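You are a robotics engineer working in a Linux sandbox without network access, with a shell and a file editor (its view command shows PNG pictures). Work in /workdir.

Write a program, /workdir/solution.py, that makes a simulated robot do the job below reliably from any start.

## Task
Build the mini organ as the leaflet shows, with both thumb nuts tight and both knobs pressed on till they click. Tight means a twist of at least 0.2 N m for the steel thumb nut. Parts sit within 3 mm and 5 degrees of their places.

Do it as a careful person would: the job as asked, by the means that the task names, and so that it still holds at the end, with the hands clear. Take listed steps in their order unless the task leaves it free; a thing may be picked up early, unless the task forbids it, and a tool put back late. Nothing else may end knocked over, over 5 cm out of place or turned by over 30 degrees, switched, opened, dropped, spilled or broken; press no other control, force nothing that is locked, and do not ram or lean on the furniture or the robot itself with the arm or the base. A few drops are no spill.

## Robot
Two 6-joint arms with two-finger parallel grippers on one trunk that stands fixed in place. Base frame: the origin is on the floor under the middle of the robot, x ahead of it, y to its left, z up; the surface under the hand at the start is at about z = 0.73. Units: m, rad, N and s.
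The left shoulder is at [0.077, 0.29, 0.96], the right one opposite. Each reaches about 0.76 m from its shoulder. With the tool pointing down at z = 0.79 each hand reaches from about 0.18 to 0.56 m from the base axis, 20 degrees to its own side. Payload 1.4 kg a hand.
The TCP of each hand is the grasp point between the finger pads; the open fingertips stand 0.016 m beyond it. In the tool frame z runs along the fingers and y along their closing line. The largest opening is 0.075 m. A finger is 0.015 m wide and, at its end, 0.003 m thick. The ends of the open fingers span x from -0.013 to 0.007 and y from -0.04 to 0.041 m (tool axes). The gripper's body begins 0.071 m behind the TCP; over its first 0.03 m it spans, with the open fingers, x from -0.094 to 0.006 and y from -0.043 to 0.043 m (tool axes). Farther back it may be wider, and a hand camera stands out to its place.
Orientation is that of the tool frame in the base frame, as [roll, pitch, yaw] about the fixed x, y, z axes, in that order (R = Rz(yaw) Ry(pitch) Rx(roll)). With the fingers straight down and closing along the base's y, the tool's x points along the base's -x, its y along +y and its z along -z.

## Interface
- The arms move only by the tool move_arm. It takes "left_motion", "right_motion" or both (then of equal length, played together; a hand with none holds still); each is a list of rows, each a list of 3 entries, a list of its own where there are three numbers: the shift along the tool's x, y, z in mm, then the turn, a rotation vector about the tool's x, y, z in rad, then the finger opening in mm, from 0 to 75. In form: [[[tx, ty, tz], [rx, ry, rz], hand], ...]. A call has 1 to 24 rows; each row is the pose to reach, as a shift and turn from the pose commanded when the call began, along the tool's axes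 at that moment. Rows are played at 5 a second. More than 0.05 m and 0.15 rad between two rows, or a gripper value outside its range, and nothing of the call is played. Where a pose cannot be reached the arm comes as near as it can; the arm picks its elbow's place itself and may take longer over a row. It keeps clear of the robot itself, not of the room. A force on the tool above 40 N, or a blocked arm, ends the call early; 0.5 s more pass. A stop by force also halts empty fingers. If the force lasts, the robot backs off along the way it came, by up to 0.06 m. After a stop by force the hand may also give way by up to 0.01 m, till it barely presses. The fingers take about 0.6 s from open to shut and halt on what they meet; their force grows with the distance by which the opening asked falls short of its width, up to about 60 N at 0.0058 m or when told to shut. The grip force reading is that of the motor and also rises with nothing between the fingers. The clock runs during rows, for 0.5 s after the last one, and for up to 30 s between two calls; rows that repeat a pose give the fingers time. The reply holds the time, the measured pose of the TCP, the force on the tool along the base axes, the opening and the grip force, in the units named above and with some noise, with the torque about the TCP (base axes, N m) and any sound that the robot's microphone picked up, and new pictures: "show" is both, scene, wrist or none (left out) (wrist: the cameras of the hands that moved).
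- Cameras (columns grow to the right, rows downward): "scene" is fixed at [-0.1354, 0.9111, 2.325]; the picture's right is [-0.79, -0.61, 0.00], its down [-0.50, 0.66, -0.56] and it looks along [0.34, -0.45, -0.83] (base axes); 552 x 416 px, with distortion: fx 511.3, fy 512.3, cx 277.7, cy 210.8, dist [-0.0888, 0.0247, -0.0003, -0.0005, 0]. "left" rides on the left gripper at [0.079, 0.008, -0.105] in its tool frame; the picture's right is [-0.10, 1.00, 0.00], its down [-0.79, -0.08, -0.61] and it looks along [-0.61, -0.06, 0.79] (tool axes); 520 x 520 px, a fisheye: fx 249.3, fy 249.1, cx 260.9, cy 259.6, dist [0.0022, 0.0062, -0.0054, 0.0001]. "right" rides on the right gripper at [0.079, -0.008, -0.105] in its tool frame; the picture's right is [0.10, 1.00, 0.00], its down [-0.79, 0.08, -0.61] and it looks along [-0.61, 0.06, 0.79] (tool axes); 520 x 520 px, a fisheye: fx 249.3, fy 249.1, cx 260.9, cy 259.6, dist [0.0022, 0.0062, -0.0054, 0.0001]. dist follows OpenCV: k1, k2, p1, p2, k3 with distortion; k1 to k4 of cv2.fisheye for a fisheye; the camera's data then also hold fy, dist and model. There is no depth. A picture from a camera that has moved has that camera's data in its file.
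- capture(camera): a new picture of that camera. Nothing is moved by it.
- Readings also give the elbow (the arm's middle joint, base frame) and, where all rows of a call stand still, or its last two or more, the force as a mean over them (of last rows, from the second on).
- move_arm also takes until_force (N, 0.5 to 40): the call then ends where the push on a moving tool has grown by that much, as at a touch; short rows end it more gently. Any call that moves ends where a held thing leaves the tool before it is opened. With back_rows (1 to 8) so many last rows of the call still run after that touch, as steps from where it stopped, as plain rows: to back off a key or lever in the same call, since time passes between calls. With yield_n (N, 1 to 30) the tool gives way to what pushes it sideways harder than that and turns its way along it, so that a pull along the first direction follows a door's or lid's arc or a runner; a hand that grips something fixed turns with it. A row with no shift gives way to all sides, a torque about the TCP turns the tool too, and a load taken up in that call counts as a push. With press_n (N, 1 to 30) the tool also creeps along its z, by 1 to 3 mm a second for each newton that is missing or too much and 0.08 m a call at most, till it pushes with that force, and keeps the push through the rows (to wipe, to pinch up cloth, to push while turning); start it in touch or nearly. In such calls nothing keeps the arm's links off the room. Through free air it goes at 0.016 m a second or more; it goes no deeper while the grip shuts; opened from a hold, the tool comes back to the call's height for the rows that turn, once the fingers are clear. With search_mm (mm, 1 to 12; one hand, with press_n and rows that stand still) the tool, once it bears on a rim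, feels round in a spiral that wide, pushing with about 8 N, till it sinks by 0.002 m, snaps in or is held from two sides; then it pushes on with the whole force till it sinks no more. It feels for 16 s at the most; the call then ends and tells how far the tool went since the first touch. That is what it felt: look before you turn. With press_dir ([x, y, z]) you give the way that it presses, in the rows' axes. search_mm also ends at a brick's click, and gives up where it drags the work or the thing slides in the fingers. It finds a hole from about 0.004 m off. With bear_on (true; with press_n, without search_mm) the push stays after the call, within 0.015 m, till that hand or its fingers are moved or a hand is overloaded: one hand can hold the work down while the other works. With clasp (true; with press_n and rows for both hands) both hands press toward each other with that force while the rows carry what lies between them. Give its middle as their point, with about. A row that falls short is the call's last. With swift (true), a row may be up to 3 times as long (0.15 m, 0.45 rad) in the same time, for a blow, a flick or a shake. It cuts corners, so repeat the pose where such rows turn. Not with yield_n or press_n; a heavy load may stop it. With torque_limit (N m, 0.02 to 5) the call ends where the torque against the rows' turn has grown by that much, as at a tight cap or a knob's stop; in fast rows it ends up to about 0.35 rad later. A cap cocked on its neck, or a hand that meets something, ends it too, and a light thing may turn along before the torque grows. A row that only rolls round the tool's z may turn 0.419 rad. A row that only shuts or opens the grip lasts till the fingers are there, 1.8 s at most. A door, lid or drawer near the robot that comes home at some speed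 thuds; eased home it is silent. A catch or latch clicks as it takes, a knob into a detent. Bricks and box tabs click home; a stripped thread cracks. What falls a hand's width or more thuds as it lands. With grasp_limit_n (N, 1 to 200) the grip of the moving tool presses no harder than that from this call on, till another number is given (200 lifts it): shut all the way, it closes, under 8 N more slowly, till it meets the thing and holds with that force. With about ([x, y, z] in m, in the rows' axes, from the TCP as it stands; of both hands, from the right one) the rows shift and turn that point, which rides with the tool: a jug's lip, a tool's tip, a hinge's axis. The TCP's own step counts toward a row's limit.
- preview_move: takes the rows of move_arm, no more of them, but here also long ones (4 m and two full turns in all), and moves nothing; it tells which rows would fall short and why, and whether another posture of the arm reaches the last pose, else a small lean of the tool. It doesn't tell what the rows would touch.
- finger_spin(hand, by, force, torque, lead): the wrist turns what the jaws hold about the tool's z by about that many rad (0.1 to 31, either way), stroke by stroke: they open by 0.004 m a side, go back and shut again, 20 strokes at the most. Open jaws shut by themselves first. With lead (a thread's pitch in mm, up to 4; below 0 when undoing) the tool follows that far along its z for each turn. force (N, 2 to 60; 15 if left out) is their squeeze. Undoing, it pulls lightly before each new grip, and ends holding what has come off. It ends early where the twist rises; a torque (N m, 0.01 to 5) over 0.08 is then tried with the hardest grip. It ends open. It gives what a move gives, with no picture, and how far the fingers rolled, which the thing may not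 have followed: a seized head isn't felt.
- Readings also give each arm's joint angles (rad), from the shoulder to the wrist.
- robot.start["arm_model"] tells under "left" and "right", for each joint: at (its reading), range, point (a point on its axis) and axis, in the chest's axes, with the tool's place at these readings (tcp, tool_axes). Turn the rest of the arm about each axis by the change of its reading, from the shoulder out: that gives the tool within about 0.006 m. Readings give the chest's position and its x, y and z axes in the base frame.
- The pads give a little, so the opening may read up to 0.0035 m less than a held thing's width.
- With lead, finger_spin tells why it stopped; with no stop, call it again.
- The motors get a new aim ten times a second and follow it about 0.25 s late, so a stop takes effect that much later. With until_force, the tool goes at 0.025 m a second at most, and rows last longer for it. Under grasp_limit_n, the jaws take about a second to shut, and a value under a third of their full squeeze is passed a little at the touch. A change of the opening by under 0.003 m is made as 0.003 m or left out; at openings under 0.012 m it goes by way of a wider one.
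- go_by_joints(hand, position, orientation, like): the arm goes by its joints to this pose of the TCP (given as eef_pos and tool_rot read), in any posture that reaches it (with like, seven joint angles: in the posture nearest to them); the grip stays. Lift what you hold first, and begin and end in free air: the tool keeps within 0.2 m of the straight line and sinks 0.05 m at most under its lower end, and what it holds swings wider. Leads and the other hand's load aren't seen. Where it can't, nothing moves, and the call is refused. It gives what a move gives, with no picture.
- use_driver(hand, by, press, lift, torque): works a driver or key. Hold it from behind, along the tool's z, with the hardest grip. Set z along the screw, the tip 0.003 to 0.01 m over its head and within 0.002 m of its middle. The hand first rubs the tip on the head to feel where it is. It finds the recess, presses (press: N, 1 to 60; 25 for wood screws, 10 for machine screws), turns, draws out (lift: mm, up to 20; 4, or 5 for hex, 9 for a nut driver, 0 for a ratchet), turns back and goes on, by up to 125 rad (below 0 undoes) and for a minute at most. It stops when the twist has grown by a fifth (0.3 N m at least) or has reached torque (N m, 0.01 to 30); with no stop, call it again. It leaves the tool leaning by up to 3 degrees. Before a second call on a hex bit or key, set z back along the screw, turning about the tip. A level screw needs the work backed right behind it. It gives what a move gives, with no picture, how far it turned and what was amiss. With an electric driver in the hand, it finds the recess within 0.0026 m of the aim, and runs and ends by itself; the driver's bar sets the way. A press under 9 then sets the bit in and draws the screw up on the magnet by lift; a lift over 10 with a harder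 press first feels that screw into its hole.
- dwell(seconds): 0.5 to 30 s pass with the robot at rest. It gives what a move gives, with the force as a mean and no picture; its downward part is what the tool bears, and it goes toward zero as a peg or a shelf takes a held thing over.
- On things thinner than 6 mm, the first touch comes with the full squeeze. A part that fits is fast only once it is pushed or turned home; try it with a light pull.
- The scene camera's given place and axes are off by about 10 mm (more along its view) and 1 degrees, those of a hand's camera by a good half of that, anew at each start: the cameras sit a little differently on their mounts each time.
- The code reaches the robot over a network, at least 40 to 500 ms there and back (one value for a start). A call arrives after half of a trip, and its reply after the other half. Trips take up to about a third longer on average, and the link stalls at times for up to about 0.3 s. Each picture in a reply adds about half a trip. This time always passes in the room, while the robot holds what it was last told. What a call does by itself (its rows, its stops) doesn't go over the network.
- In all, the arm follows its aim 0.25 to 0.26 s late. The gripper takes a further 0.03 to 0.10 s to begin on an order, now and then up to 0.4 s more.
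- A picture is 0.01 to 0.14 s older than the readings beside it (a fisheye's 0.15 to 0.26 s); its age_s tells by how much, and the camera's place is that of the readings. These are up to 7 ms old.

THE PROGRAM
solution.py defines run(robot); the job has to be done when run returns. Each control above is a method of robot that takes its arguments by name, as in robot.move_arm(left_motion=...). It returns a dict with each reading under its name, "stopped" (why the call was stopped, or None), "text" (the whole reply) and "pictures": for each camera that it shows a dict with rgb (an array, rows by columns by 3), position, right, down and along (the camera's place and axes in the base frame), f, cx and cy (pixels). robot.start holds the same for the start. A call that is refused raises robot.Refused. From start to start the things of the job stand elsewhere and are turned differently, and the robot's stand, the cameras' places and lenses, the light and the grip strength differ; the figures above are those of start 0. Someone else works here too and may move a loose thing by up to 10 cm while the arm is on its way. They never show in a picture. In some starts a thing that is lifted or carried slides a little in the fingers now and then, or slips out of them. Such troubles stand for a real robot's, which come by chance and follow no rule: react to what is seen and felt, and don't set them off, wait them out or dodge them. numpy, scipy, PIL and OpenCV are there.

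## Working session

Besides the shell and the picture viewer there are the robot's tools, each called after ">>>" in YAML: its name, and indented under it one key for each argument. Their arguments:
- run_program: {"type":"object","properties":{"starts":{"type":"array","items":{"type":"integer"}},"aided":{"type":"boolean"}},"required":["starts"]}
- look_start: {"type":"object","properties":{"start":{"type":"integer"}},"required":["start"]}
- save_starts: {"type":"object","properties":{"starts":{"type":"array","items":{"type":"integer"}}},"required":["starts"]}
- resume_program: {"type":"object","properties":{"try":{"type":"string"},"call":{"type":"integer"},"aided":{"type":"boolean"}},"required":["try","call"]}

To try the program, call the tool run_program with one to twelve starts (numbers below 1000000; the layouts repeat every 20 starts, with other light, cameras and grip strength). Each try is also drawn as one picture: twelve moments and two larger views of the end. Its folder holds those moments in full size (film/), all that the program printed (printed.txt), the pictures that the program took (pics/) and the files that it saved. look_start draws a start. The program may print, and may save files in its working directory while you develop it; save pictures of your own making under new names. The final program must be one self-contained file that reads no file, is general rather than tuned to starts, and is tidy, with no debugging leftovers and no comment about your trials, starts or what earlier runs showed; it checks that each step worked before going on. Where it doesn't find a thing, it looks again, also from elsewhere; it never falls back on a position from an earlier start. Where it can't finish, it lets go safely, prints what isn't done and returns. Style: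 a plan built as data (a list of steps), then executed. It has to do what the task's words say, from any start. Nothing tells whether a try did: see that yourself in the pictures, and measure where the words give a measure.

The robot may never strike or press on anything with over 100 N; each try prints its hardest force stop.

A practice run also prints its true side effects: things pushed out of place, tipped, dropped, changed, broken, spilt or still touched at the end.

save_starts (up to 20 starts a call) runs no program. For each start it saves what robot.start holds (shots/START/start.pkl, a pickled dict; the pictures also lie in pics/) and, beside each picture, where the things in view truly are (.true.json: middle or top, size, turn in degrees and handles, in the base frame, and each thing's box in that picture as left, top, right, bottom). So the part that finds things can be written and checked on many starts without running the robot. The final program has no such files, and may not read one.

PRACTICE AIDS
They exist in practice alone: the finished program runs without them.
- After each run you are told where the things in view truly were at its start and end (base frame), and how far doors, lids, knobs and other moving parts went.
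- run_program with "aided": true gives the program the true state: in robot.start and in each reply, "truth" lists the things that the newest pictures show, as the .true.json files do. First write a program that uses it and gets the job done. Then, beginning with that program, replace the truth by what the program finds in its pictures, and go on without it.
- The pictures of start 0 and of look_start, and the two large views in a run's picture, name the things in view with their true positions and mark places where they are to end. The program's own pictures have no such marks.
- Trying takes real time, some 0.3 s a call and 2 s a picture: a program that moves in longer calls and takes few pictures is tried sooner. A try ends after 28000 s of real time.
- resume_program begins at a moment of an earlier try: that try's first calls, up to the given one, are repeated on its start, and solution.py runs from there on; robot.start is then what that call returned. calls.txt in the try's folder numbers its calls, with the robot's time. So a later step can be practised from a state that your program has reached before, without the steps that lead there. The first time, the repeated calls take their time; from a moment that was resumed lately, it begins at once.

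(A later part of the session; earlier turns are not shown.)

```bash
cd /workdir; cat src/30_view.py src/40_belief.py
```

```text
# ---------------------------------------------------------------- pictures

# Each paint: the two ends of its range of tints (log of red and of blue over green, less the mat's), the
# width of that range, and its lowest and highest brightness (log, less that of the mat nearby).
PAINTS = {
    'mat': ((0, 0), (0.02, 0.01), 0.035, -0.4, 0.5),
    'table': ((0.27, -0.1), (0.38, -0.18), 0.035, -1., 1.),
    'seam': ((0.1, -0.03), (0.22, -0.08), 0.035, -1., 0.4),
    'brown': ((0.45, -0.04), (0.54, -0.17), 0.035, -1.5, 0.5),
    'orange': ((0.6, -0.27), (0.65, -0.48), 0.045, -1.5, 0.7),
    'felt': ((0.6, 0.1), (0.75, 0.1), 0.06, -1.5, 0.5),
    'red': ((0.9, 0.08), (1.35, 0.03), 0.08, -1.5, 0.3),
    'green': ((-0.22, -0.15), (-0.6, -0.35), 0.05, -1., 0.5),
    'blue': ((0.1, 0.27), (0.14, 0.24), 0.035, -0.4, 1.),
    'white': ((0.19, 0.02), (0.26, 0.08), 0.035, 0., 1.5),
    'steel': ((0.2, 0.15), (0.23, 0.18), 0.035, 0., 1.5),
    'black': ((0.1, 0.07), (0.26, 0.18), 0.04, -2., -0.1),
}
PICTURE_RIM = 272
CHEST_CORNERS = [(x, y * (CHEST_SIDE + 25), CHEST_TOP) for x, y in ((-100, 1), (CHEST_FRONT + 8, 1), (CHEST_FRONT + 8, -1), (-100, -1))]
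CHEST_RIM = np.vstack([np.linspace(CHEST_CORNERS[n - 1], CHEST_CORNERS[n], 120) for n in range(4)])


class Balance:
    """A camera's colour cast, as the tint of the mat in the picture that has shown most of it."""

    def __init__(self):
        self.tint, self.share = np.float32([-0.22, -0.15]), 0.01

    def correct(self, red, blue):
        tints, tint = np.c_[red[::4, ::4].ravel(), blue[::4, ::4].ravel()], self.tint
        for width in (0.12, 0.08, 0.05):
            near = np.linalg.norm(tints - tint, axis=1) < width
            tint = np.median(tints[near], axis=0) if near.any() else tint
        if near.mean() > self.share and tint[0] < -0.14:
            self.tint, self.share = tint, near.mean()
        return red - self.tint[0], blue - self.tint[1]


class View:
    """One picture of a hand's fisheye camera, with its edges and the chance of each paint at each pixel."""

    def __init__(self, picture, balance, camera):
        self.lens, self.balance = picture, balance
        rgb = picture['rgb'].astype(np.float32)
        self.grey = rgb.mean(2)
        self.open = self.open_pixels(camera)
        smooth = cv2.GaussianBlur(2.5 * rgb - 1.5 * self.grey[..., None], (0, 0), 0.6)
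        self.slopes = [cv2.Sobel(smooth, -1, *order, scale=1 / 8) for order in ((1, 0), (0, 1))]
        self.grain = float(np.median(np.linalg.norm(self.slopes[0][40:300:3, 100:420:3], axis=2)))
        self.chances = self.paint_chances(cv2.GaussianBlur(rgb, (0, 0), 1.) + 8)

    def open_pixels(self, camera):
        """A mask of the pixels that lie inside the picture's rim and do not show the robot's chest."""
        mask = np.zeros_like(self.grey)
        cv2.circle(mask, (round(self.lens['cx']), round(self.lens['cy'])), PICTURE_RIM, 1, -1)
        cv2.rectangle(mask, (0, 0, *mask.shape[::-1]), 0, 8)
        if camera[2, 3] > CHEST_TOP + 10:
            cv2.fillPoly(mask, [self.project(apply(inverse(camera), CHEST_RIM)).astype(np.int32)], 0)
        return mask

    def paint_chances(self, rgb):
        red, green, blue = cv2.split(np.log(rgb))
        red, blue = self.balance.correct(red - green, blue - green)
        mat = (red ** 2 + blue ** 2 < 0.07 ** 2) & (rgb[..., 1] > 30)
        usual = np.median(green[mat][::7]) if mat.mean() > 0.015 else np.float32(4.3)
        sums = cv2.resize(np.dstack([mat * (green - usual), mat]), None, fx=1 / 8, fy=1 / 8, interpolation=cv2.INTER_AREA)
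        sums = cv2.GaussianBlur(sums, (0, 0), 2.5)
        bright = green - usual - cv2.resize(sums[..., 0] / (sums[..., 1] + 0.02), green.shape[::-1])
        noise = (0.6 * self.grain / rgb[..., 1]) ** 2
        chances = {}
        for paint, ((red0, blue0), (red1, blue1), width, darkest, brightest) in PAINTS.items():
            u, v, du, dv = red - red0, blue - blue0, red1 - red0, blue1 - blue0
            share = ((u * du + v * dv) / (du * du + dv * dv)).clip(0, 1)
            away = ((u - share * du) ** 2 + (v - share * dv) ** 2) / (width ** 2 + noise)
            away += ((bright - bright.clip(darkest, brightest)) / 0.2) ** 2
            chances[paint] = np.square(np.square(1 / (1 + away / 8)))
        total = sum(chances.values()) + 0.02
        chances = {paint: chance / total for paint, chance in chances.items()}
        chances['grey'] = chances['black'] + chances['steel'] + chances['white']
        chances['finger'] = chances['grey'] * (green < usual + 0.15)
        chances['black'] += chances['steel'] * (bright < 0.25) + chances['mat'] * (-2 * bright - 0.3).clip(0, 0.6)
        chances['felt'] += chances['red']
        chances['ribbed'] = chances['grey'] * (0.2 + 7 * self.ripple()).clip(0, 1)
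        chances['pale'] = chances['white'] * (bright > 0.3) + chances['steel'] * (bright > -0.1)
        chances['white'] += chances['steel'] * (bright > 0.45)
        chances['ground'] = chances['mat'] + chances['seam'] + chances['table'] + chances['brown']
        chances['brown'] += (chances['orange'] + chances['table']) / 2
        return chances

    def ripple(self):
        """How deep the fine stripes are at each pixel, where they fill an area."""
        grey, square = np.log(cv2.GaussianBlur(self.grey, (0, 0), 0.6) + 8), np.ones((5, 5), np.uint8)
        depth = cv2.morphologyEx(grey, cv2.MORPH_CLOSE, square) - cv2.morphologyEx(grey, cv2.MORPH_OPEN, square)
        return cv2.medianBlur(depth, 5)

    def project(self, points):
        """The pixels of points that are given in the camera's frame."""
        off_axis = np.hypot(points[..., 0], points[..., 1]) + 1e-9
        angle = np.arctan2(off_axis, points[..., 2]).clip(0, 1.6)
        scale = angle * np.polyval([*self.lens['dist'][::-1], 1], angle * angle) / off_axis
        return np.stack([self.lens['cx'] + self.lens['f'] * scale * points[..., 0],
                         self.lens['cy'] + self.lens['fy'] * scale * points[..., 1]], -1)

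    def holds(self, pixels):
        pixels = pixels.astype(int).clip(0, np.array(self.open.shape[::-1]) - 1)
        return self.open[pixels[..., 1], pixels[..., 0]] > 0

    @staticmethod
    def read(image, pixels, method=cv2.INTER_LINEAR):
        """The image's values at a table of pixels."""
        return cv2.remap(image, pixels.astype(np.float32), None, method)

    def edges_near(self, pixels, normals, reach):
        """For each search line, where edges cross it and how clear they are (0 to 1), at every half pixel."""
        steps = np.arange(-reach - 0.5, reach + 0.6, 0.5)
        lines = pixels[:, None] + normals[:, None] * steps[:, None]
        along_u, along_v = (self.read(slope, lines, cv2.INTER_CUBIC) for slope in self.slopes)
        u, v = normals.T[:, :, None, None].astype(np.float32)
        across = np.linalg.norm(along_u * u + along_v * v, axis=2)
        askew = np.linalg.norm(along_u * v - along_v * u, axis=2)[:, 1:-1]
        before, here, after = across[:, :-2], across[:, 1:-1], across[:, 2:]
        strength = (here - askew - self.grain).clip(0) * ((here > before) & (here >= after))
        clear = strength / (strength + 1 + self.grain) * np.sqrt(here / (here.max(1, keepdims=True) + 1e-6))
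        places = steps[1:-1] + (0.25 * (before - after) / np.minimum(before - 2 * here + after, -1e-6)).clip(-0.5, 0.5)
        return places, clear


class Match:
    """A shape laid over a picture and moved till it fits. Poses are given in the camera's frame.

    `doubt` is the covariance of the expected pose, and `covers` lists the shapes and poses that may hide it.
    """

    MOST_SAMPLES = 400

    def __init__(self, view, shape, expected, doubt, covers):
        self.view, self.shape, self.expected, self.doubt = view, shape, expected, doubt
        sight = unit(apply(expected, shape.middle))
        self.covers = [(other, inverse(frame)) for other, frame in covers
                       if length(np.cross(apply(frame, other.middle), sight)) < shape.radius + other.radius]
        self.pose, self.firmness = expected, np.linalg.inv(doubt)
        self.random = np.random.default_rng(0)
        self.edges = self.paint = self.clear = self.holes = 0.
        self.information = np.zeros((6, 6))
        self.pick_samples()

    @property
    def eye(self):
        return inverse(self.pose)[:3, 3]

    @property
    def step(self):
        return offset(self.expected, self.pose)

    @property
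    def surprise(self):
        return float(np.sqrt(self.step @ self.firmness @ self.step))

    @property
    def score(self):
        return self.edges + 0.5 * self.paint + 0.5 * self.clear + 0.15 * self.holes

    @property
    def detail(self):
        """How good a view this is: near, steep and unhindered."""
        return self.shown ** 2 * np.sqrt(abs(unit(self.eye)[2])) / max(length(self.eye), 170)

    @property
    def ends(self):
        """How well the worse end of a long shape was found."""
        across, place = abs(self.shape.along[self.index, 0]) < 0.5, self.shape.points[self.index, 0] / self.shape.high[0]
        return min(self.hits[end].sum() / (end.sum() + 1) for end in (across & (place > 0.8), across & (place < -0.8)))

    def in_sight(self, points):
        points = apply(self.pose, points)
        seen = self.view.holds(self.view.project(points))
        for shape, back in self.covers:
            seen[seen] = ~shape.hides(back[:3, 3], apply(back, points[seen]), 0.5)
        return seen

    def pick_samples(self):
        index = self.shape.edges_seen(self.eye)
        seen = self.in_sight(self.shape.points[index])
        self.shown, self.index = seen.mean(), index[seen]
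        if len(self.index) > self.MOST_SAMPLES:
            self.index = self.index[np.linspace(0, len(self.index) - 1, self.MOST_SAMPLES).astype(int)]
        self.visible = len(self.index) >= 16 and self.shown > 0.12

    def motion(self, points):
        """The pixels of the points, and how these move with each of the six numbers of the pose."""
        seen = apply(self.pose, points)
        pixels = self.view.project(seen)
        shifts = (self.view.project(seen[:, None] + 0.01 * self.pose[:3, :3].T) - pixels[:, None]).transpose(0, 2, 1) / 0.01
        return pixels, np.concatenate([shifts, np.cross(points[:, None], shifts)], axis=2)

    def search_lines(self):
        pixels, motion = self.motion(self.shape.points[self.index])
        along = unit(np.einsum('nij,nj->ni', motion[..., :3], self.shape.along[self.index]))
        normals = along[:, ::-1] * (-1, 1)
        return pixels, normals, np.einsum('ni,nij->nj', normals, motion)

    def probes(self, nearest, farthest):
        """Points so many pixels to both sides of the edges: (points, paint, whether it should show there)."""
        points = self.shape.points[self.index]
        sight = points - self.eye
        aside = unit(np.cross(sight, self.shape.along[self.index])) * np.linalg.norm(sight, axis=1)[:, None]
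        aside *= self.random.uniform(nearest, farthest, (len(points), 1)) / self.view.lens['f']
        points = np.vstack([points + aside, points - aside])
        met = self.shape.paints_seen(self.eye, points)
        paints = np.where(met == 'air', np.tile(self.shape.paints[self.shape.owner[self.index]], 2), met)
        keep = np.array([paint in self.view.chances for paint in paints]) & self.in_sight(points)
        return points[keep], paints[keep], met[keep] != 'air'

    def agreement(self, pixels, paints, inside):
        """How well each probe agrees with the picture, for a table of pixels with a column for each."""
        chance = np.zeros(pixels.shape[:2], np.float32)
        for paint in set(paints):
            chance[:, paints == paint] = self.view.read(self.view.chances[paint], pixels[:, paints == paint])
        return np.where(inside, chance, 1 - chance)

    def fit_paint(self, blur, share):
        """A random search for the pose at which the paints agree best."""
        points, paints, inside = self.probes(1, min(2 + blur, 8))
        if len(points) < 12:
            return
        few = self.random.permutation(len(points))[:150]
        pixels, motion = self.motion(points[few])
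        start = self.step
        mean, doubt = np.zeros(6), self.doubt * 1.5 * share
        for _ in range(4 + int(np.log2(blur))):
            steps = self.random.multivariate_normal(mean, doubt, 250, method='cholesky')
            moved = pixels + (steps @ motion.reshape(-1, 6).T).reshape(len(steps), -1, 2)
            score = self.agreement(moved, paints[few], inside[few]).mean(1)
            score -= 0.002 * ((start + steps) @ self.firmness * (start + steps)).sum(1)
            best = steps[np.argsort(score)[-20:]]
            mean, doubt = best[-8:].mean(0), 0.85 * np.cov(best.T) + 0.15 * doubt
        self.pose = nudged(self.pose, mean)
        self.pick_samples()

    def fit_edges(self, reach):
        """Moves the shape onto the edges that lie within so many pixels."""
        pixels, normals, motion = self.search_lines()
        places, clear = self.view.edges_near(pixels, normals, reach)
        rows, start, step = np.arange(len(pixels)), self.step, np.zeros(6)
        for width in reach * np.array([0.6, 0.45, 0.35, 0.3]):
            weights = clear / (1 + ((places - (motion @ step)[:, None]) / width) ** 2) ** 2
            best = weights.argmax(1)
            weighted = motion.T * weights[rows, best] * min(1, 40 / len(rows)) / (width / 2) ** 2
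            self.information = weighted @ motion
            step = np.linalg.solve(self.information + self.firmness, weighted @ places[rows, best] - self.firmness @ start)
        self.hits = ((clear / 0.5).clip(0, 1) * np.exp(-(places - (motion @ step)[:, None]) ** 2 / 1.3)).max(1)
        self.edges = float(self.hits.mean())
        self.pose = nudged(self.pose, step)

    def hole_darkness(self):
        """How plainly the holes are darker than their rims: a half if none is in sight, one for a single dark hole."""
        total = 0.5
        for solid in self.shape.solids:
            middle = solid.corners.mean(0)
            sight = unit(self.eye - middle)
            if (solid.paint == 'hole' and abs(sight[np.ptp(solid.corners, axis=0).argmin()]) > 0.2
                    and self.in_sight([middle])[0] and not self.shape.hides(self.eye, (middle + 3 * sight)[None], 0)[0]):
                points = np.vstack([middle, middle + 1.8 * (solid.corners - middle)])
                greys = self.view.read(self.view.grey, self.view.project(apply(self.pose, points))[None])[0]
                total += np.clip(4 - 4 * greys[0] / (np.median(greys[1:]) + 1), 0, 1) - 0.5
        return np.clip(total, 0, 1.5)

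    def fit(self):
        if self.visible:
            motion = self.search_lines()[2]
            blur = float(np.sqrt(np.percentile((motion @ self.doubt * motion).sum(1), 90)))
            for share, least in ((1, 1.5), (0.6, 12), (0.4, 16)):
                if blur > least and self.visible:
                    self.fit_paint(blur * share, share)
        if self.visible:
            for reach in (5, 3, 2, 2):
                self.fit_edges(reach)
            points, paints, inside = self.probes(1.5, 4)
            if inside.any():
                agreed = self.agreement(self.view.project(apply(self.pose, points))[None], paints, inside)[0]
                self.paint, self.clear = agreed[inside].mean(), agreed[~inside].sum() / max(1, (~inside).sum())
            self.holes = self.hole_darkness()
        return self


# ---------------------------------------------------------------- the arms' joints

class Chain:
    """The six joints of one arm: a yaw, three pitches, a sideways tilt and a roll."""

    USED = [0, 1, 3, 4, 5, 6]

    def __init__(self, start, name):
        model = start['arm_model'][name]
        chest = pose(np.array(start['chest position']) * 1000, Rotation.from_matrix(np.array(start['chest axes']).T).as_matrix())
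        self.home = np.array(model['at'])[self.USED]
        self.limits = np.array(model['range'])[self.USED]
        self.points = apply(chest, np.array(model['point'])[self.USED] * 1000)
        self.axes = unit(np.array(model['axis'])[self.USED] @ chest[:3, :3].T)
        self.tool = chest @ pose(np.array(model['tcp']) * 1000, Rotation.from_matrix(np.array(model['tool_axes']).T).as_matrix())
        self.centre = self.points[5] + self.axes[5] * ((self.points[4] - self.points[5]) @ self.axes[5])

    def forward(self, joints):
        """The tool's pose, and for each joint a point on its axis and the axis."""
        frame, points, axes = np.eye(4), [], []
        for point, axis, angle in zip(self.points, self.axes, joints - self.home):
            points.append(apply(frame, point))
            axes.append(frame[:3, :3] @ axis)
            turned = rot(axis * angle)
            frame = frame @ pose(point - turned @ point, turned)
        return frame @ self.tool, np.array(points), np.array(axes)

    def solve(self, tools):
        """The joint angles for a stack of tool poses, with the elbow up, or straight if they are too far."""
        def angle_about(axis, start, end):
            return np.arctan2(np.cross(start, end) @ axis, (start * end).sum(-1) - (start @ axis) * (end @ axis))

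        def turned(axis, angles, vectors):
            return Rotation.from_rotvec(np.outer(angles, axis)).apply(vectors)

        moves = np.reshape(tools, (-1, 4, 4)) @ inverse(self.tool)
        base, shoulder, elbow, wrist, centre = *self.points[:4], self.centre
        yaw, pitch, _, _, tilt, roll = self.axes
        centres = moves[:, :3, :3] @ centre + moves[:, :3, 3]
        swing = angle_about(yaw, centre - base, centres - base)
        rolls = turned(yaw, -swing, moves[:, :3, :3] @ roll)
        tilts = unit(np.cross(pitch, rolls)) * np.sign(np.cross(pitch, roll) @ tilt)
        bend = angle_about(pitch, tilt, tilts)
        span = turned(yaw, -swing, centres - base) + base - turned(pitch, bend, centre - wrist) - shoulder
        upper, lower = elbow - shoulder, wrist - elbow
        cosine = ((span * span).sum(1) - upper @ upper - lower @ lower) / (2 * length(upper) * length(lower))
        folded = angle_about(pitch, upper, lower)
        fold = np.sign(folded) * np.arccos(cosine.clip(-1, 1)) - folded
        lift = angle_about(pitch, upper + turned(pitch, fold, lower), span)
        sway = angle_about(tilt, roll, turned(pitch, -bend, rolls))
        twist = angle_about(roll, np.einsum('nji,nj->ni', moves[:, :3, :3], turned(yaw, swing, tilts)), tilt)
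        return wrapped(self.home + np.c_[swing, lift, fold, bend - lift - fold, sway, twist])


# ---------------------------------------------------------------- what is known, and how well

class Belief:
    """A Kalman filter over the errors of both arms and the poses of all things."""

    def __init__(self):
        self.doubt, self.members = np.zeros((0, 0)), []

    def enrol(self, member, deviations):
        member.slot = slice(len(self.doubt), len(self.doubt) + len(deviations))
        self.doubt = block_diag(self.doubt, np.diag(deviations ** 2))
        self.members.append(member)

    def dismiss(self, member):
        size = member.slot.stop - member.slot.start
        self.doubt = np.delete(np.delete(self.doubt, member.slot, 0), member.slot, 1)
        for later in self.members[self.members.index(member) + 1:]:
            later.slot = slice(later.slot.start - size, later.slot.stop - size)
        self.members.remove(member)

    def loosen(self, member, deviations, kept=1.):
        """Adds doubt to a member, and keeps only a share of what was known about it."""
        self.doubt[:, member.slot] *= kept
        self.doubt.T[:, member.slot] *= kept
        self.doubt[member.slot, member.slot] += np.diag(deviations ** 2)

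    def widened(self, member, columns):
        matrix = np.zeros((6, len(self.doubt)))
        matrix[:, member.slot] = columns
        return matrix

    def learn(self, link, match, noise):
        """Takes in a match; the link tells how its pose depends on all the errors."""
        doubt = link @ self.doubt @ link.T + noise
        firmness = np.linalg.inv(doubt)
        left = np.linalg.inv(firmness + match.information)
        gain = self.doubt @ link.T @ firmness
        self.update(gain @ left @ (match.firmness + match.information) @ match.step, gain @ (doubt - left) @ gain.T)

    def observe(self, link, surplus, deviations):
        """Takes in that some linked figures are greater than believed by a surplus."""
        gain = self.doubt @ link.T @ np.linalg.inv(link @ self.doubt @ link.T + np.diag(deviations ** 2))
        self.update(gain @ surplus, gain @ link @ self.doubt)

    def update(self, steps, relief):
        self.doubt = (self.doubt - relief + (self.doubt - relief).T) / 2
        for member in self.members:
            member.correct(steps[member.slot])


class Thing:
    """A thing of the job. Its pose is kept in the frame of what carries it: a hand, the case or nothing."""

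    def __init__(self, belief, kind, frame, deviations):
        self.belief, self.kind, self.local, self.parent = belief, kind, frame, None
        self.best_view, self.failed_grasps, self.seen_from = 0., [], []
        belief.enrol(self, deviations)

    @property
    def part(self):
        return PART_OF[self.kind]

    @property
    def shape(self):
        return SHAPES[self.kind]

    @property
    def sure(self):
        """Whether it has been seen from places well apart, which a mere likeness in the background would not be."""
        return length(np.ptp(self.seen_from, axis=0)) > 55

    @property
    def pose(self):
        return self.parent.pose @ self.local if self.parent else self.local

    def correct(self, step):
        self.local = nudged(self.local, step)

    def sway(self):
        """How its pose in the room depends on all the errors."""
        return self.belief.widened(self, carrier(self.pose)) + (self.parent.sway() if self.parent else 0)

    def pass_to(self, parent, local, deviations):
        self.parent, self.local = parent, local
        self.belief.loosen(self, deviations, 0.)


class Hand:
    """Where a hand and its camera truly are: the readings, corrected by what the pictures have taught."""

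    BASE, ZERO, SAG, GEAR, LASH, PLAY, FLANGE, MOUNT = (slice(6 * n, 6 * n + 6) for n in range(8))
    ERRORS = np.r_[spread((20, 2, 2), (0.1, 0.8, 0.35)), np.array([0.3, 0.6, 0.5, 2.6, 1.4, 2.1]) * DEG,
                   np.array([0.01, 0.3, 1.1, 0.9, 0.5, 0.2]) * DEG, np.full(6, 0.002), np.full(6, 0.1 * DEG),
                   np.full(6, 0.1 * DEG), spread((0.7, 0.7, 2), 0.4), spread((3.5, 3.5, 6.5), 0.5)]

    def __init__(self, belief, start, name):
        self.belief, self.name, self.side = belief, name, 1 if name == 'left' else -1
        self.chain, self.balance, self.finger_views = Chain(start, name), Balance(), 0
        self.errors = np.zeros(len(self.ERRORS))
        belief.enrol(self, self.ERRORS)
        self.joints, self.slack = self.chain.home, np.zeros(6)
        self.take_readings(start)
        belief.observe((carrier(inverse(self.pose)) @ self.sway())[:3], np.zeros(3), np.array([2., 4., 4.]))
        picture = start['pictures'][name]
        axes = Rotation.from_matrix(np.array([picture['right'], picture['down'], picture['along']]).T).as_matrix()
        self.given_mount = inverse(self.reading) @ pose(np.array(picture['position']) * 1000, axes)

    def take_readings(self, reply):
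        axes = Rotation.from_euler('xyz', reply[self.name + '_tool_rot']).as_matrix()
        self.reading = pose(np.array(reply[self.name + '_eef_pos']) * 1000, axes)
        self.gap = reply[self.name + '_finger_gap'] * 1000
        joints = np.array(reply[self.name + '_joint angles'])[Chain.USED]
        self.slack = (self.slack + (joints - self.joints) / (0.15 * DEG)).clip(-1, 1)
        kept = np.ones(len(self.errors))
        kept[self.PLAY] = np.exp(-length(joints - self.joints) / 0.3 - 0.05)
        self.errors *= kept
        self.belief.loosen(self, self.ERRORS * np.sqrt(1 - kept ** 2), kept)
        self.joints = joints
        self.correct(0)

    def bending(self, joints):
        """What each kind of joint error adds to the joint angles, for each unit of it."""
        tool, points, axes = self.chain.forward(joints)
        masses = np.vstack([points[2:4], apply(tool, (-44, 0, -110))])
        weights = np.array([[1, 1, 1], [0.4, 0.3, 0.5], [0, 0.4, 0.7], [0, 0, 2], [0, 0, 2], [0, 0, 2]])
        load = (np.cross(axes[:, None], masses - points[:, None])[..., 2] * weights).sum(1) / 300
        return np.array([np.ones(6), load, joints - self.chain.home, self.slack, np.ones(6)])

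    def joint_errors(self, joints):
        return (self.bending(joints) * self.errors[self.ZERO.start:self.PLAY.stop].reshape(-1, 6)).sum(0)

    def corrected(self, reading, joints):
        """The true pose of the tool for a reading."""
        bent = self.chain.forward(joints + self.joint_errors(joints))[0] @ inverse(self.chain.forward(joints)[0])
        return nudged(nudged(np.eye(4), self.errors[self.BASE]) @ bent @ reading, self.errors[self.FLANGE])

    def correct(self, step):
        self.errors += step
        self.pose = self.corrected(self.reading, self.joints)

    @property
    def mount(self):
        return nudged(self.given_mount, self.errors[self.MOUNT])

    @property
    def camera(self):
        return self.pose @ self.mount

    def sway(self):
        """How the tool's pose in the room depends on all the errors."""
        _, points, axes = self.chain.forward(self.joints)
        twists = np.c_[np.cross(points, axes), axes].T
        columns = [np.eye(6), *(twists * row for row in self.bending(self.joints)), carrier(self.pose), np.zeros((6, 6))]
        return self.belief.widened(self, np.hstack(columns))

    def camera_sway(self):
        columns = np.zeros((6, len(self.errors)))
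        columns[:, self.MOUNT] = carrier(self.camera)
        return self.sway() + self.belief.widened(self, columns)
```

```bash
cd /workdir; cat src/50_scene.py
```

```text
# ---------------------------------------------------------------- the scene

class Mat:
    """The outline of the mat, gathered from all pictures."""

    CELL, BORDER = 4., 37.

    def __init__(self):
        self.cells = np.dstack(np.meshgrid(np.arange(0, 900, self.CELL), np.arange(-800, 800, self.CELL), MAT_TOP))
        self.votes = np.zeros(self.cells.shape[:2])
        self.frame, self.half = shift(z=MAT_TOP), np.full(2, 1000.)

    def add(self, view, camera):
        points = apply(inverse(camera), self.cells)
        pixels = view.project(points)
        vote = view.read(view.chances['mat'], pixels) - view.read(view.chances['table'] + 0.2 * view.chances['pale'], pixels)
        steepness = (camera[2, 3] - MAT_TOP) / np.linalg.norm(points, axis=2)
        self.votes += (vote - 0.1) * view.holds(pixels) * (steepness - 0.45).clip(0) / (points ** 2).sum(2)
        solid = cv2.morphologyEx((self.votes > 0).astype(np.uint8), cv2.MORPH_OPEN, np.ones((3, 3), np.uint8))
        count, labels, stats, _ = cv2.connectedComponentsWithStats(solid)
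        large = 1 + np.flatnonzero(stats[1:, cv2.CC_STAT_AREA] > 400)
        if len(large):
            middle, size, angle = cv2.minAreaRect(self.cells[np.isin(labels, large), :2].astype(np.float32))
            self.frame, self.half = flat(*middle, MAT_TOP, angle * DEG), np.array(size) / 2

    def inside(self, points):
        """How far the points lie inside the outline."""
        return (self.half - abs(apply(inverse(self.frame), points)[..., :2])).min(-1)

    def nearest(self, place):
        """The point of the mat that is nearest to a place."""
        local = apply(inverse(self.frame), (*place[:2], MAT_TOP))[:2]
        return apply(self.frame, (*local.clip(-self.half, self.half), 0))

    def floor(self, points):
        return MAT_TOP - MAT_THICKNESS * (self.inside(points) < -2)

    def outward(self, point):
        """The direction from the point to the nearest edge."""
        local = apply(inverse(self.frame), point)[:2]
        axis = np.argmin(self.half - abs(local))
        return self.frame[:3, axis] * np.sign(local[axis])

    def supports(self, shape, frame):
        """Whether a thing can lie so: against the mat's edge, or level on the table, which goes on behind the mat."""
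        middle = apply(frame, shape.middle)
        if abs(frame[2, :3]).max() < np.cos(4 * DEG):
            return self.inside(apply(frame, shape.corners)).max() > -6
        return self.inside(middle) > -self.BORDER or self.outward(middle)[0] > 0.7

    def tour(self):
        """Places to look at, first along the edges at the sides, then along the others, then between them."""
        places = apply(self.frame, list(itertools.product(*(np.linspace(-h, h, 1 + round(h / 85)) for h in self.half - 25), [0])))
        return sorted(places, key=lambda place: (-round(abs(place[1] - self.frame[1, 3]) / (1.7 * self.half.max())),
                                                 self.inside(place) > 50, place[1] < 0))


class Scene:
    """The things that have been found, kept up to date from the pictures."""

    FLAT = spread((4, 4, 0.3), (0.3, 0.3, 4))

    def __init__(self, belief):
        self.belief, self.mat, self.things = belief, Mat(), []
        self.last_loss, self.surveyed = None, False

    @property
    def case(self):
        return next((thing for thing in self.things if thing.kind == 'case'), None)

    def loose(self, part=None):
        return [thing for thing in self.things if not thing.parent and thing.kind != 'case' and part in (None, thing.part)]

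    def surplus(self, part):
        return sum(thing.part == part for thing in self.things) - PARTS[part]

    def missing(self):
        """The patches of the parts of which fewer have been found than the job has."""
        return [patch for patch in PATCHES[1:] if sum(map(self.surplus, patch.kinds)) < 0]

    def forget(self, thing):
        self.last_loss = thing.pose[:3, 3] if thing.sure else self.last_loss
        self.things.remove(thing)
        self.belief.dismiss(thing)

    def restings(self, kind, frame):
        """The ways in which a thing may lie near a level frame: (pose, its deviations)."""
        shape, place = SHAPES[kind], frame[:3, 3]
        along = np.eye(3)[0 if PART_OF[kind] in KEYS else 1]
        inside = 99 if kind == 'case' else self.mat.inside(place)
        edge = np.cross(UP, self.mat.outward(place))
        turns = 1 if kind in ('case', 'strip', 'board', *ROUND) else 10 if PART_OF[kind] in ROUND else 2
        tips = np.array([] if inside > 8 else [0] * int(inside > -Mat.BORDER - 8) if kind in TOPPLED else [0, 5, 25, 45])
        level = self.FLAT * ((2.5, 2.5, 1, 1, 1, 1) if kind == 'case' else (1, 1, 1, 1, 1, 3) if turns > 2 else 1)

        def lowered(axes, floor):
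            middle = axes @ shape.middle
            return pose((place[0] - middle[0], place[1] - middle[1], floor - (shape.corners @ axes[2]).min()), axes)

        for yaw in np.arange(turns) * 2 * np.pi / turns:
            axes = frame[:3, :3] @ rot(yaw * UP)
            if inside > -6:
                yield lowered(axes, MAT_TOP), level
            for angle in tips * DEG:
                tipped = lowered(rot(edge * angle) @ axes, MAT_TOP - MAT_THICKNESS)
                points = apply(tipped, np.vstack([shape.points, shape.corners]))
                overlap = self.mat.inside(points[points[:, 2] < MAT_TOP]).max()
                if angle == 0 and overlap < 6 and self.mat.supports(shape, shift(*-10 * self.mat.outward(place)) @ tipped):
                    yield tipped, level
                elif angle > 0 and abs(overlap) < 4 + 3 / angle and kind in ROUND:
                    yield tipped, spread(3, (10, 10, 1))
                elif angle > 0 and abs(overlap) < 4 + 3 / angle and abs(tipped[2, :3] @ along) < 0.2:
                    yield tipped, spread(3, 3 + 6 * along)


Sighting = namedtuple('Sighting', 'score kind resting deviations match')


class Look:
    """All that is learnt from one picture."""

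    NOISE = np.diag(spread(0.2, 0.1) ** 2)

    def __init__(self, scene, hand, picture):
        self.scene, self.belief, self.hand = scene, scene.belief, hand
        self.view = View(picture, hand.balance, hand.camera)
        self.fingers = finger_shape(round(hand.gap), hand.side)
        self.matches, self.found = {}, set()

    def covers(self, but):
        back = inverse(self.hand.camera)
        return [(self.fingers, inverse(self.hand.mount))] + [
            (thing.shape, back @ thing.pose) for thing in self.scene.things if thing is not but]

    def noise(self, thing):
        """The covariance of a match's own error. A small round thing tells little about its distance and its tilt."""
        if thing.part not in ROUND:
            return self.NOISE
        top = shift(z=12)
        sight = unit((inverse(thing.pose @ top) @ self.hand.camera)[:3, 3])
        return self.NOISE + carrier(top) @ block_diag(5 ** 2 * np.outer(sight, sight), (4 * DEG) ** 2 * np.eye(3)) @ carrier(top).T

    def match(self, shape, frame, sway, noise, covers):
        link = carrier(inverse(frame)) @ (sway - self.hand.camera_sway())
        doubt = link @ self.belief.doubt @ link.T + noise
        if shape is SHAPES['case']:
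            doubt = 2 * doubt + np.diag(doubt.diagonal())
        return Match(self.view, shape, inverse(self.hand.camera) @ frame, doubt, covers).fit(), link

    def follow_fingers(self):
        match, link = self.match(self.fingers, self.hand.pose, self.hand.sway(), np.diag(spread(0.5, 0.5) ** 2), [])
        if match.edges > 0.45 and match.paint > 0.75 and match.clear > 0.6:
            self.belief.learn(link, match, np.diag(spread(0.7, 0.7) ** 2))
            self.hand.finger_views += 1

    @staticmethod
    def believable(kind, match, expected=False):
        """Whether a match is good enough. For a thing that is expected there, good edges make up for doubtful paint."""
        least = {'black key': (0.35, 0.55), 'board': (0.42, 0.35), 'case': (0.45, 0.45), 'nut': (0.55, 0.35), 'nut on its side': (0.4, 0.5)}
        edges, paint = least.get(kind, (0.5, 0.5))
        paint -= expected * np.clip(match.edges - 0.5, 0, paint / 2)
        return match.visible and match.edges > edges and match.paint > paint and match.surprise < 5

    def follow(self, thing, slips=(spread((5, 5, 0.3), (0.3, 0.3, 4)),)):
        """Looks for a thing where it is expected, then as if it had slipped. None if it is out of sight."""
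        covers, noise = self.covers(thing), self.noise(thing)
        least = 0.15 if self.scene.case in (thing, thing.parent) else 0.3
        for slip in (np.zeros(6), *slips):
            match, link = self.match(thing.shape, thing.pose, thing.sway(), noise + np.diag(slip ** 2), covers)
            if not slip.any() and (not match.visible or match.shown < least):
                return None
            self.matches.setdefault(thing, match)
            if self.believable(thing.kind, match, not slip.any()) and (match.shown > 1.5 * least or not slip.any()):
                self.belief.loosen(thing, 3 * slip)
                self.belief.learn(link, match, noise)
                self.matches[thing] = match
                self.found.add(thing)
                thing.seen_from.append(self.hand.camera[:3, 3])
                return True
        return False

    def follow_all(self, target):
        """Follows the case, the target and what is held or lies near, and forgets the things that are plainly gone."""
        eye, case = self.hand.camera[:3, 3], self.scene.case
        if case:
            self.follow(case)
        for thing in self.scene.things:
            if thing.parent is self.hand and thing is not case and thing.kind not in TOPPLED:
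                self.belief.loosen(thing, spread((0.15, 0.15, 0.6), 0.3) if thing.kind in ROUND else spread(0.5, 0.5))
                self.follow(thing, (spread((1.5, 1.5, 3), 3), spread(5, 8)))
            elif thing.parent is case and thing.kind == 'cover' and thing is not target:
                self.follow(thing, (spread(0.5, 0.3),))
        for thing in sorted(self.scene.loose(), key=lambda thing: length(thing.pose[:3, 3] - eye)):
            sight = eye - thing.pose[:3, 3]
            if thing in self.scene.things and (thing is target or length(sight) < 420 and unit(sight)[2] > 0.5):
                found = self.follow(thing)
                if found:
                    self.reconsider(thing)
                elif found is False and self.is_gone(thing):
                    self.scene.forget(thing)
        if target and target.parent is case:
            self.follow(target, (spread(3, 3),))

    def is_gone(self, thing):
        """Whether a thing that has not been found should have been, and no stranger of its paint is in front of it."""
        match = self.matches[thing]
        return match.shown > 0.8 and match.detail > 0.6 * thing.best_view and match.clear > 0.3

    def sighting(self, kind, resting, deviations, covers):
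        """How well a thing that lies so explains the picture, or None if it is not convincing."""
        match = self.match(SHAPES[kind], resting, 0, np.diag(deviations ** 2), covers)[0]
        if not self.believable(kind, match) or match.clear < 0.6:
            return None
        on_mat = kind == 'case' or self.scene.mat.inside(resting[:3, 3]) > 0
        if not on_mat and PART_OF[kind] in KEYS and match.ends < 0.35 or kind == 'nut' and match.holes < 0.3:
            return None
        if not on_mat and not self.scene.mat.supports(SHAPES[kind], self.hand.camera @ match.pose):
            return None
        score = match.score - 0.07 * lean(resting)
        if kind in TOPPLED and not on_mat:
            score += 0.12 * self.scene.mat.outward(resting[:3, 3]) @ (resting @ TOPPLED[kind].frame)[:3, 2]
        return Sighting(score, kind, resting, deviations, match) if score > (1.28 if on_mat and kind == 'black key' else 1.45) else None

    def identify(self, parts, frames, but=None):
        """The best of all parts and ways to lie at the frames, if any. Toppled ones are tried where there is cause."""
        covers, found = self.covers(but), []
        lacking = sum(thing.sure and thing.part in parts for thing in self.scene.things) < sum(PARTS[part] for part in parts)
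        for kinds in (parts, [kind for kind in TOPPLED if PART_OF[kind] in parts]):
            found += filter(None, (self.sighting(kind, resting, deviations, covers)
                                   for kind in kinds for frame in frames for resting, deviations in self.scene.restings(kind, frame)
                                   if unit(self.hand.camera[:3, 3] - resting[:3, 3]) @ resting[:3, 2] > 0.4))
            if any(sighting.score > 1.7 for sighting in found) or not (self.scene.surveyed and (but or found or lacking)):
                break
        return max(found, key=lambda sighting: sighting.score, default=None)

    def unexplained(self):
        """A mask of the pixels that show neither the robot nor a thing already found."""
        mask = self.view.open.copy()
        for shape, frame in self.covers(None):
            points = apply(frame, shape.points)
            pixels = self.view.project(points).round().astype(np.int32)
            for number in np.unique(shape.owner[points[:, 2] > 0]):
                outline = cv2.convexHull(pixels[(shape.owner == number) & (points[:, 2] > 0)])
                cv2.fillConvexPoly(mask, outline, 0)
        return cv2.erode(mask, np.ones((3, 3), np.uint8))

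    def patches(self, patch):
        """Level frames at which a patch of a paint lies, the likeliest first."""
        free = self.unexplained()
        _, paint, heights, xs, ys, margin, ground = patch
        cell, size = 2., 400
        corner = self.hand.camera[:2, 3] + 80 * self.hand.camera[:2, 2] - cell * size / 2
        cells = np.dstack(np.meshgrid(*(corner[:, None] + cell * np.arange(size)), MAT_TOP)).astype(np.float32)
        tables = [cv2.resize(self.view.project(apply(inverse(self.hand.camera), cells[2::5, 2::5] + height * UP)), (size, size))
                  for height in heights]
        seen = np.min([self.view.read(free, pixels) for pixels in tables], axis=0)
        seen *= unit(self.hand.camera[:3, 3] - cells)[..., 2] > 0.55
        painted = np.min([self.view.read(self.view.chances[paint], pixels) for pixels in tables], axis=0) * seen
        half = np.array([np.ptp(xs), np.ptp(ys)]) / 2
        stride = int(np.clip(half.min() / 8, 1, 4))
        spots = np.argwhere(cv2.blur(painted, (int(half.min()) * 2 - 3,) * 2)[::stride, ::stride] > 0.25) * stride
        spots = spots[self.scene.mat.inside(cells[tuple(spots.T)]) > -110].reshape(-1, 2)
        if not len(spots):
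            return
        filled = np.array(list(itertools.product(*(np.linspace(-h, h, int(np.clip(h / 5, 3, 14))) for h in half))))
        rim = np.array([p for p in itertools.product(*(np.linspace(-h, h, int(np.clip(h / 8, 3, 10))) for h in half + margin))
                        if (abs(np.array(p)) > half + margin - 0.1).sum() == 1])
        yaws = np.arange(0, np.pi, max(5 * DEG, 8 / half.max()))
        ends = abs(rim[:, half.argmax()]) > half.max()

        def mean_at(image, points, yaw):
            steps = np.round(points @ rot(yaw * UP)[:2, :2].T / cell).astype(int) @ (1, size)
            return image.take(steps[:, None] + spots @ (size, 1), mode='clip').mean(0)

        guessed = painted + 0.3 * (1 - seen)
        scores = np.array([mean_at(guessed, filled, yaw) - 0.8 * mean_at(painted, rim[~ends], yaw)
                           - 0.2 * mean_at(painted, rim[ends], yaw) for yaw in yaws])
        yaws, scores, places = yaws[scores.argmax(0)], scores.max(0), cells[tuple(spots.T)]
        for _ in range(25):
            best = scores.argmax()
            if scores[best] < (0.3 if paint == 'green' else 0.45):
                return
            frame = flat(*places[best], yaws[best])
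            around = self.view.project(apply(inverse(self.hand.camera) @ frame, np.c_[rim, np.full(len(rim), heights[-1])]))[None]
            open_to_view = self.view.read(free, around)
            needed = ground * open_to_view.sum() * (0.5 if -Mat.BORDER < self.scene.mat.inside(places[best]) < 0 else 1)
            if (self.view.read(self.view.chances['ground'], around) * open_to_view).sum() >= needed:
                yield frame
            scores[(abs(apply(inverse(frame), places)[:, :2]) < half + margin + 3).all(1)] = 0

    def gaps_in_border(self):
        """The middles and lengths of the stretches where something unknown hides the table next to the mat."""
        mat, free = self.scene.mat, self.unexplained()
        for side in range(4):
            edge = mat.frame @ turn(z=side * np.pi / 2) @ shift(y=mat.half[1 - side % 2])
            along = np.arange(-mat.half[side % 2] - 8, mat.half[side % 2] + 9, 2.)
            points = apply(edge, np.outer(along, (1, 0, 0)) + (0, 5, -2))
            pixels = self.view.project(apply(inverse(self.hand.camera), points))[None]
            seen = (self.view.read(free, pixels)[0] > 0.5) & (unit(self.hand.camera[:3, 3] - points)[:, 2] > 0.6)
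            hidden = seen & (self.view.read(self.view.chances['grey'], pixels)[0] > 0.4)
            for first, last in np.flatnonzero(np.diff(np.r_[0, hidden, 0])).reshape(-1, 2):
                yield edge @ shift(along[first:last].mean()), 2. * (last - first)

    def discover(self, patches):
        """Adds the things that the picture shows and that are not yet known."""
        for patch in patches:
            for frame in self.patches(patch):
                self.consider(patch.kinds, [frame])
        for frame, extent in list(self.gaps_in_border()):
            for patch in patches:
                if patch.paint in ('pale', 'black') and abs(extent - np.ptp(patch.xs) - 12) < 0.3 * np.ptp(patch.xs) + 11:
                    self.consider(patch.kinds, [frame @ shift(y=out) for out in (3, 12, 21)])

    def discover_case(self):
        for frame in itertools.islice(self.patches(PATCHES[0]), 1):
            frames = [frame @ turn(z=yaw * DEG) @ shift(-np.mean(PATCHES[0].xs)) for yaw in range(0, 360, 15)]
            self.consider(('case',), frames)

    def consider(self, kinds, frames):
        sighting = self.identify(kinds, frames)
        if sighting and sighting.match.shown > (0.5 if kinds == ('case',) else 0.7) and self.has_room(sighting):
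            self.adopt(sighting)

    def has_room(self, sighting):
        points = apply(self.hand.camera @ sighting.match.pose, SHAPES[sighting.kind].points)
        return all((thing.shape.bounds.distance(apply(inverse(thing.pose), points)) < 0.5).mean() < 0.2 for thing in self.scene.things)

    def adopt(self, sighting, seen_from=()):
        free = np.where(sighting.deviations > spread(1, 1), spread(100, 30), sighting.deviations)
        thing = Thing(self.belief, sighting.kind, sighting.resting, free)
        self.belief.learn(carrier(inverse(thing.pose)) @ (thing.sway() - self.hand.camera_sway()), sighting.match, self.NOISE)
        for other in self.scene.loose():
            if thing.shape.bounds.distance(apply(inverse(thing.pose) @ other.pose, [other.shape.middle])) < 0:
                self.scene.forget(other)
        self.scene.things.append(thing)
        self.matches[thing] = sighting.match
        thing.best_view, thing.seen_from = sighting.match.detail, [*seen_from, self.hand.camera[:3, 3]]

    def reconsider(self, thing):
        """Decides anew what a thing is and which way round it lies, if this is the best view of it so far."""
        match = self.matches[thing]
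        if match.detail > 1.15 * thing.best_view and match.shown > 0.85:
            thing.best_view = match.detail
            level = flat(*apply(thing.pose, thing.shape.middle)[:2], MAT_TOP, heading(thing.pose))
            sighting = self.identify(look_alikes(thing.part), [level], thing)
            if sighting and (sighting.kind != thing.kind or length(offset(thing.pose, sighting.resting)[3:]) > 1):
                self.scene.forget(thing)
                self.found.discard(thing)
                self.adopt(sighting, thing.seen_from)
```

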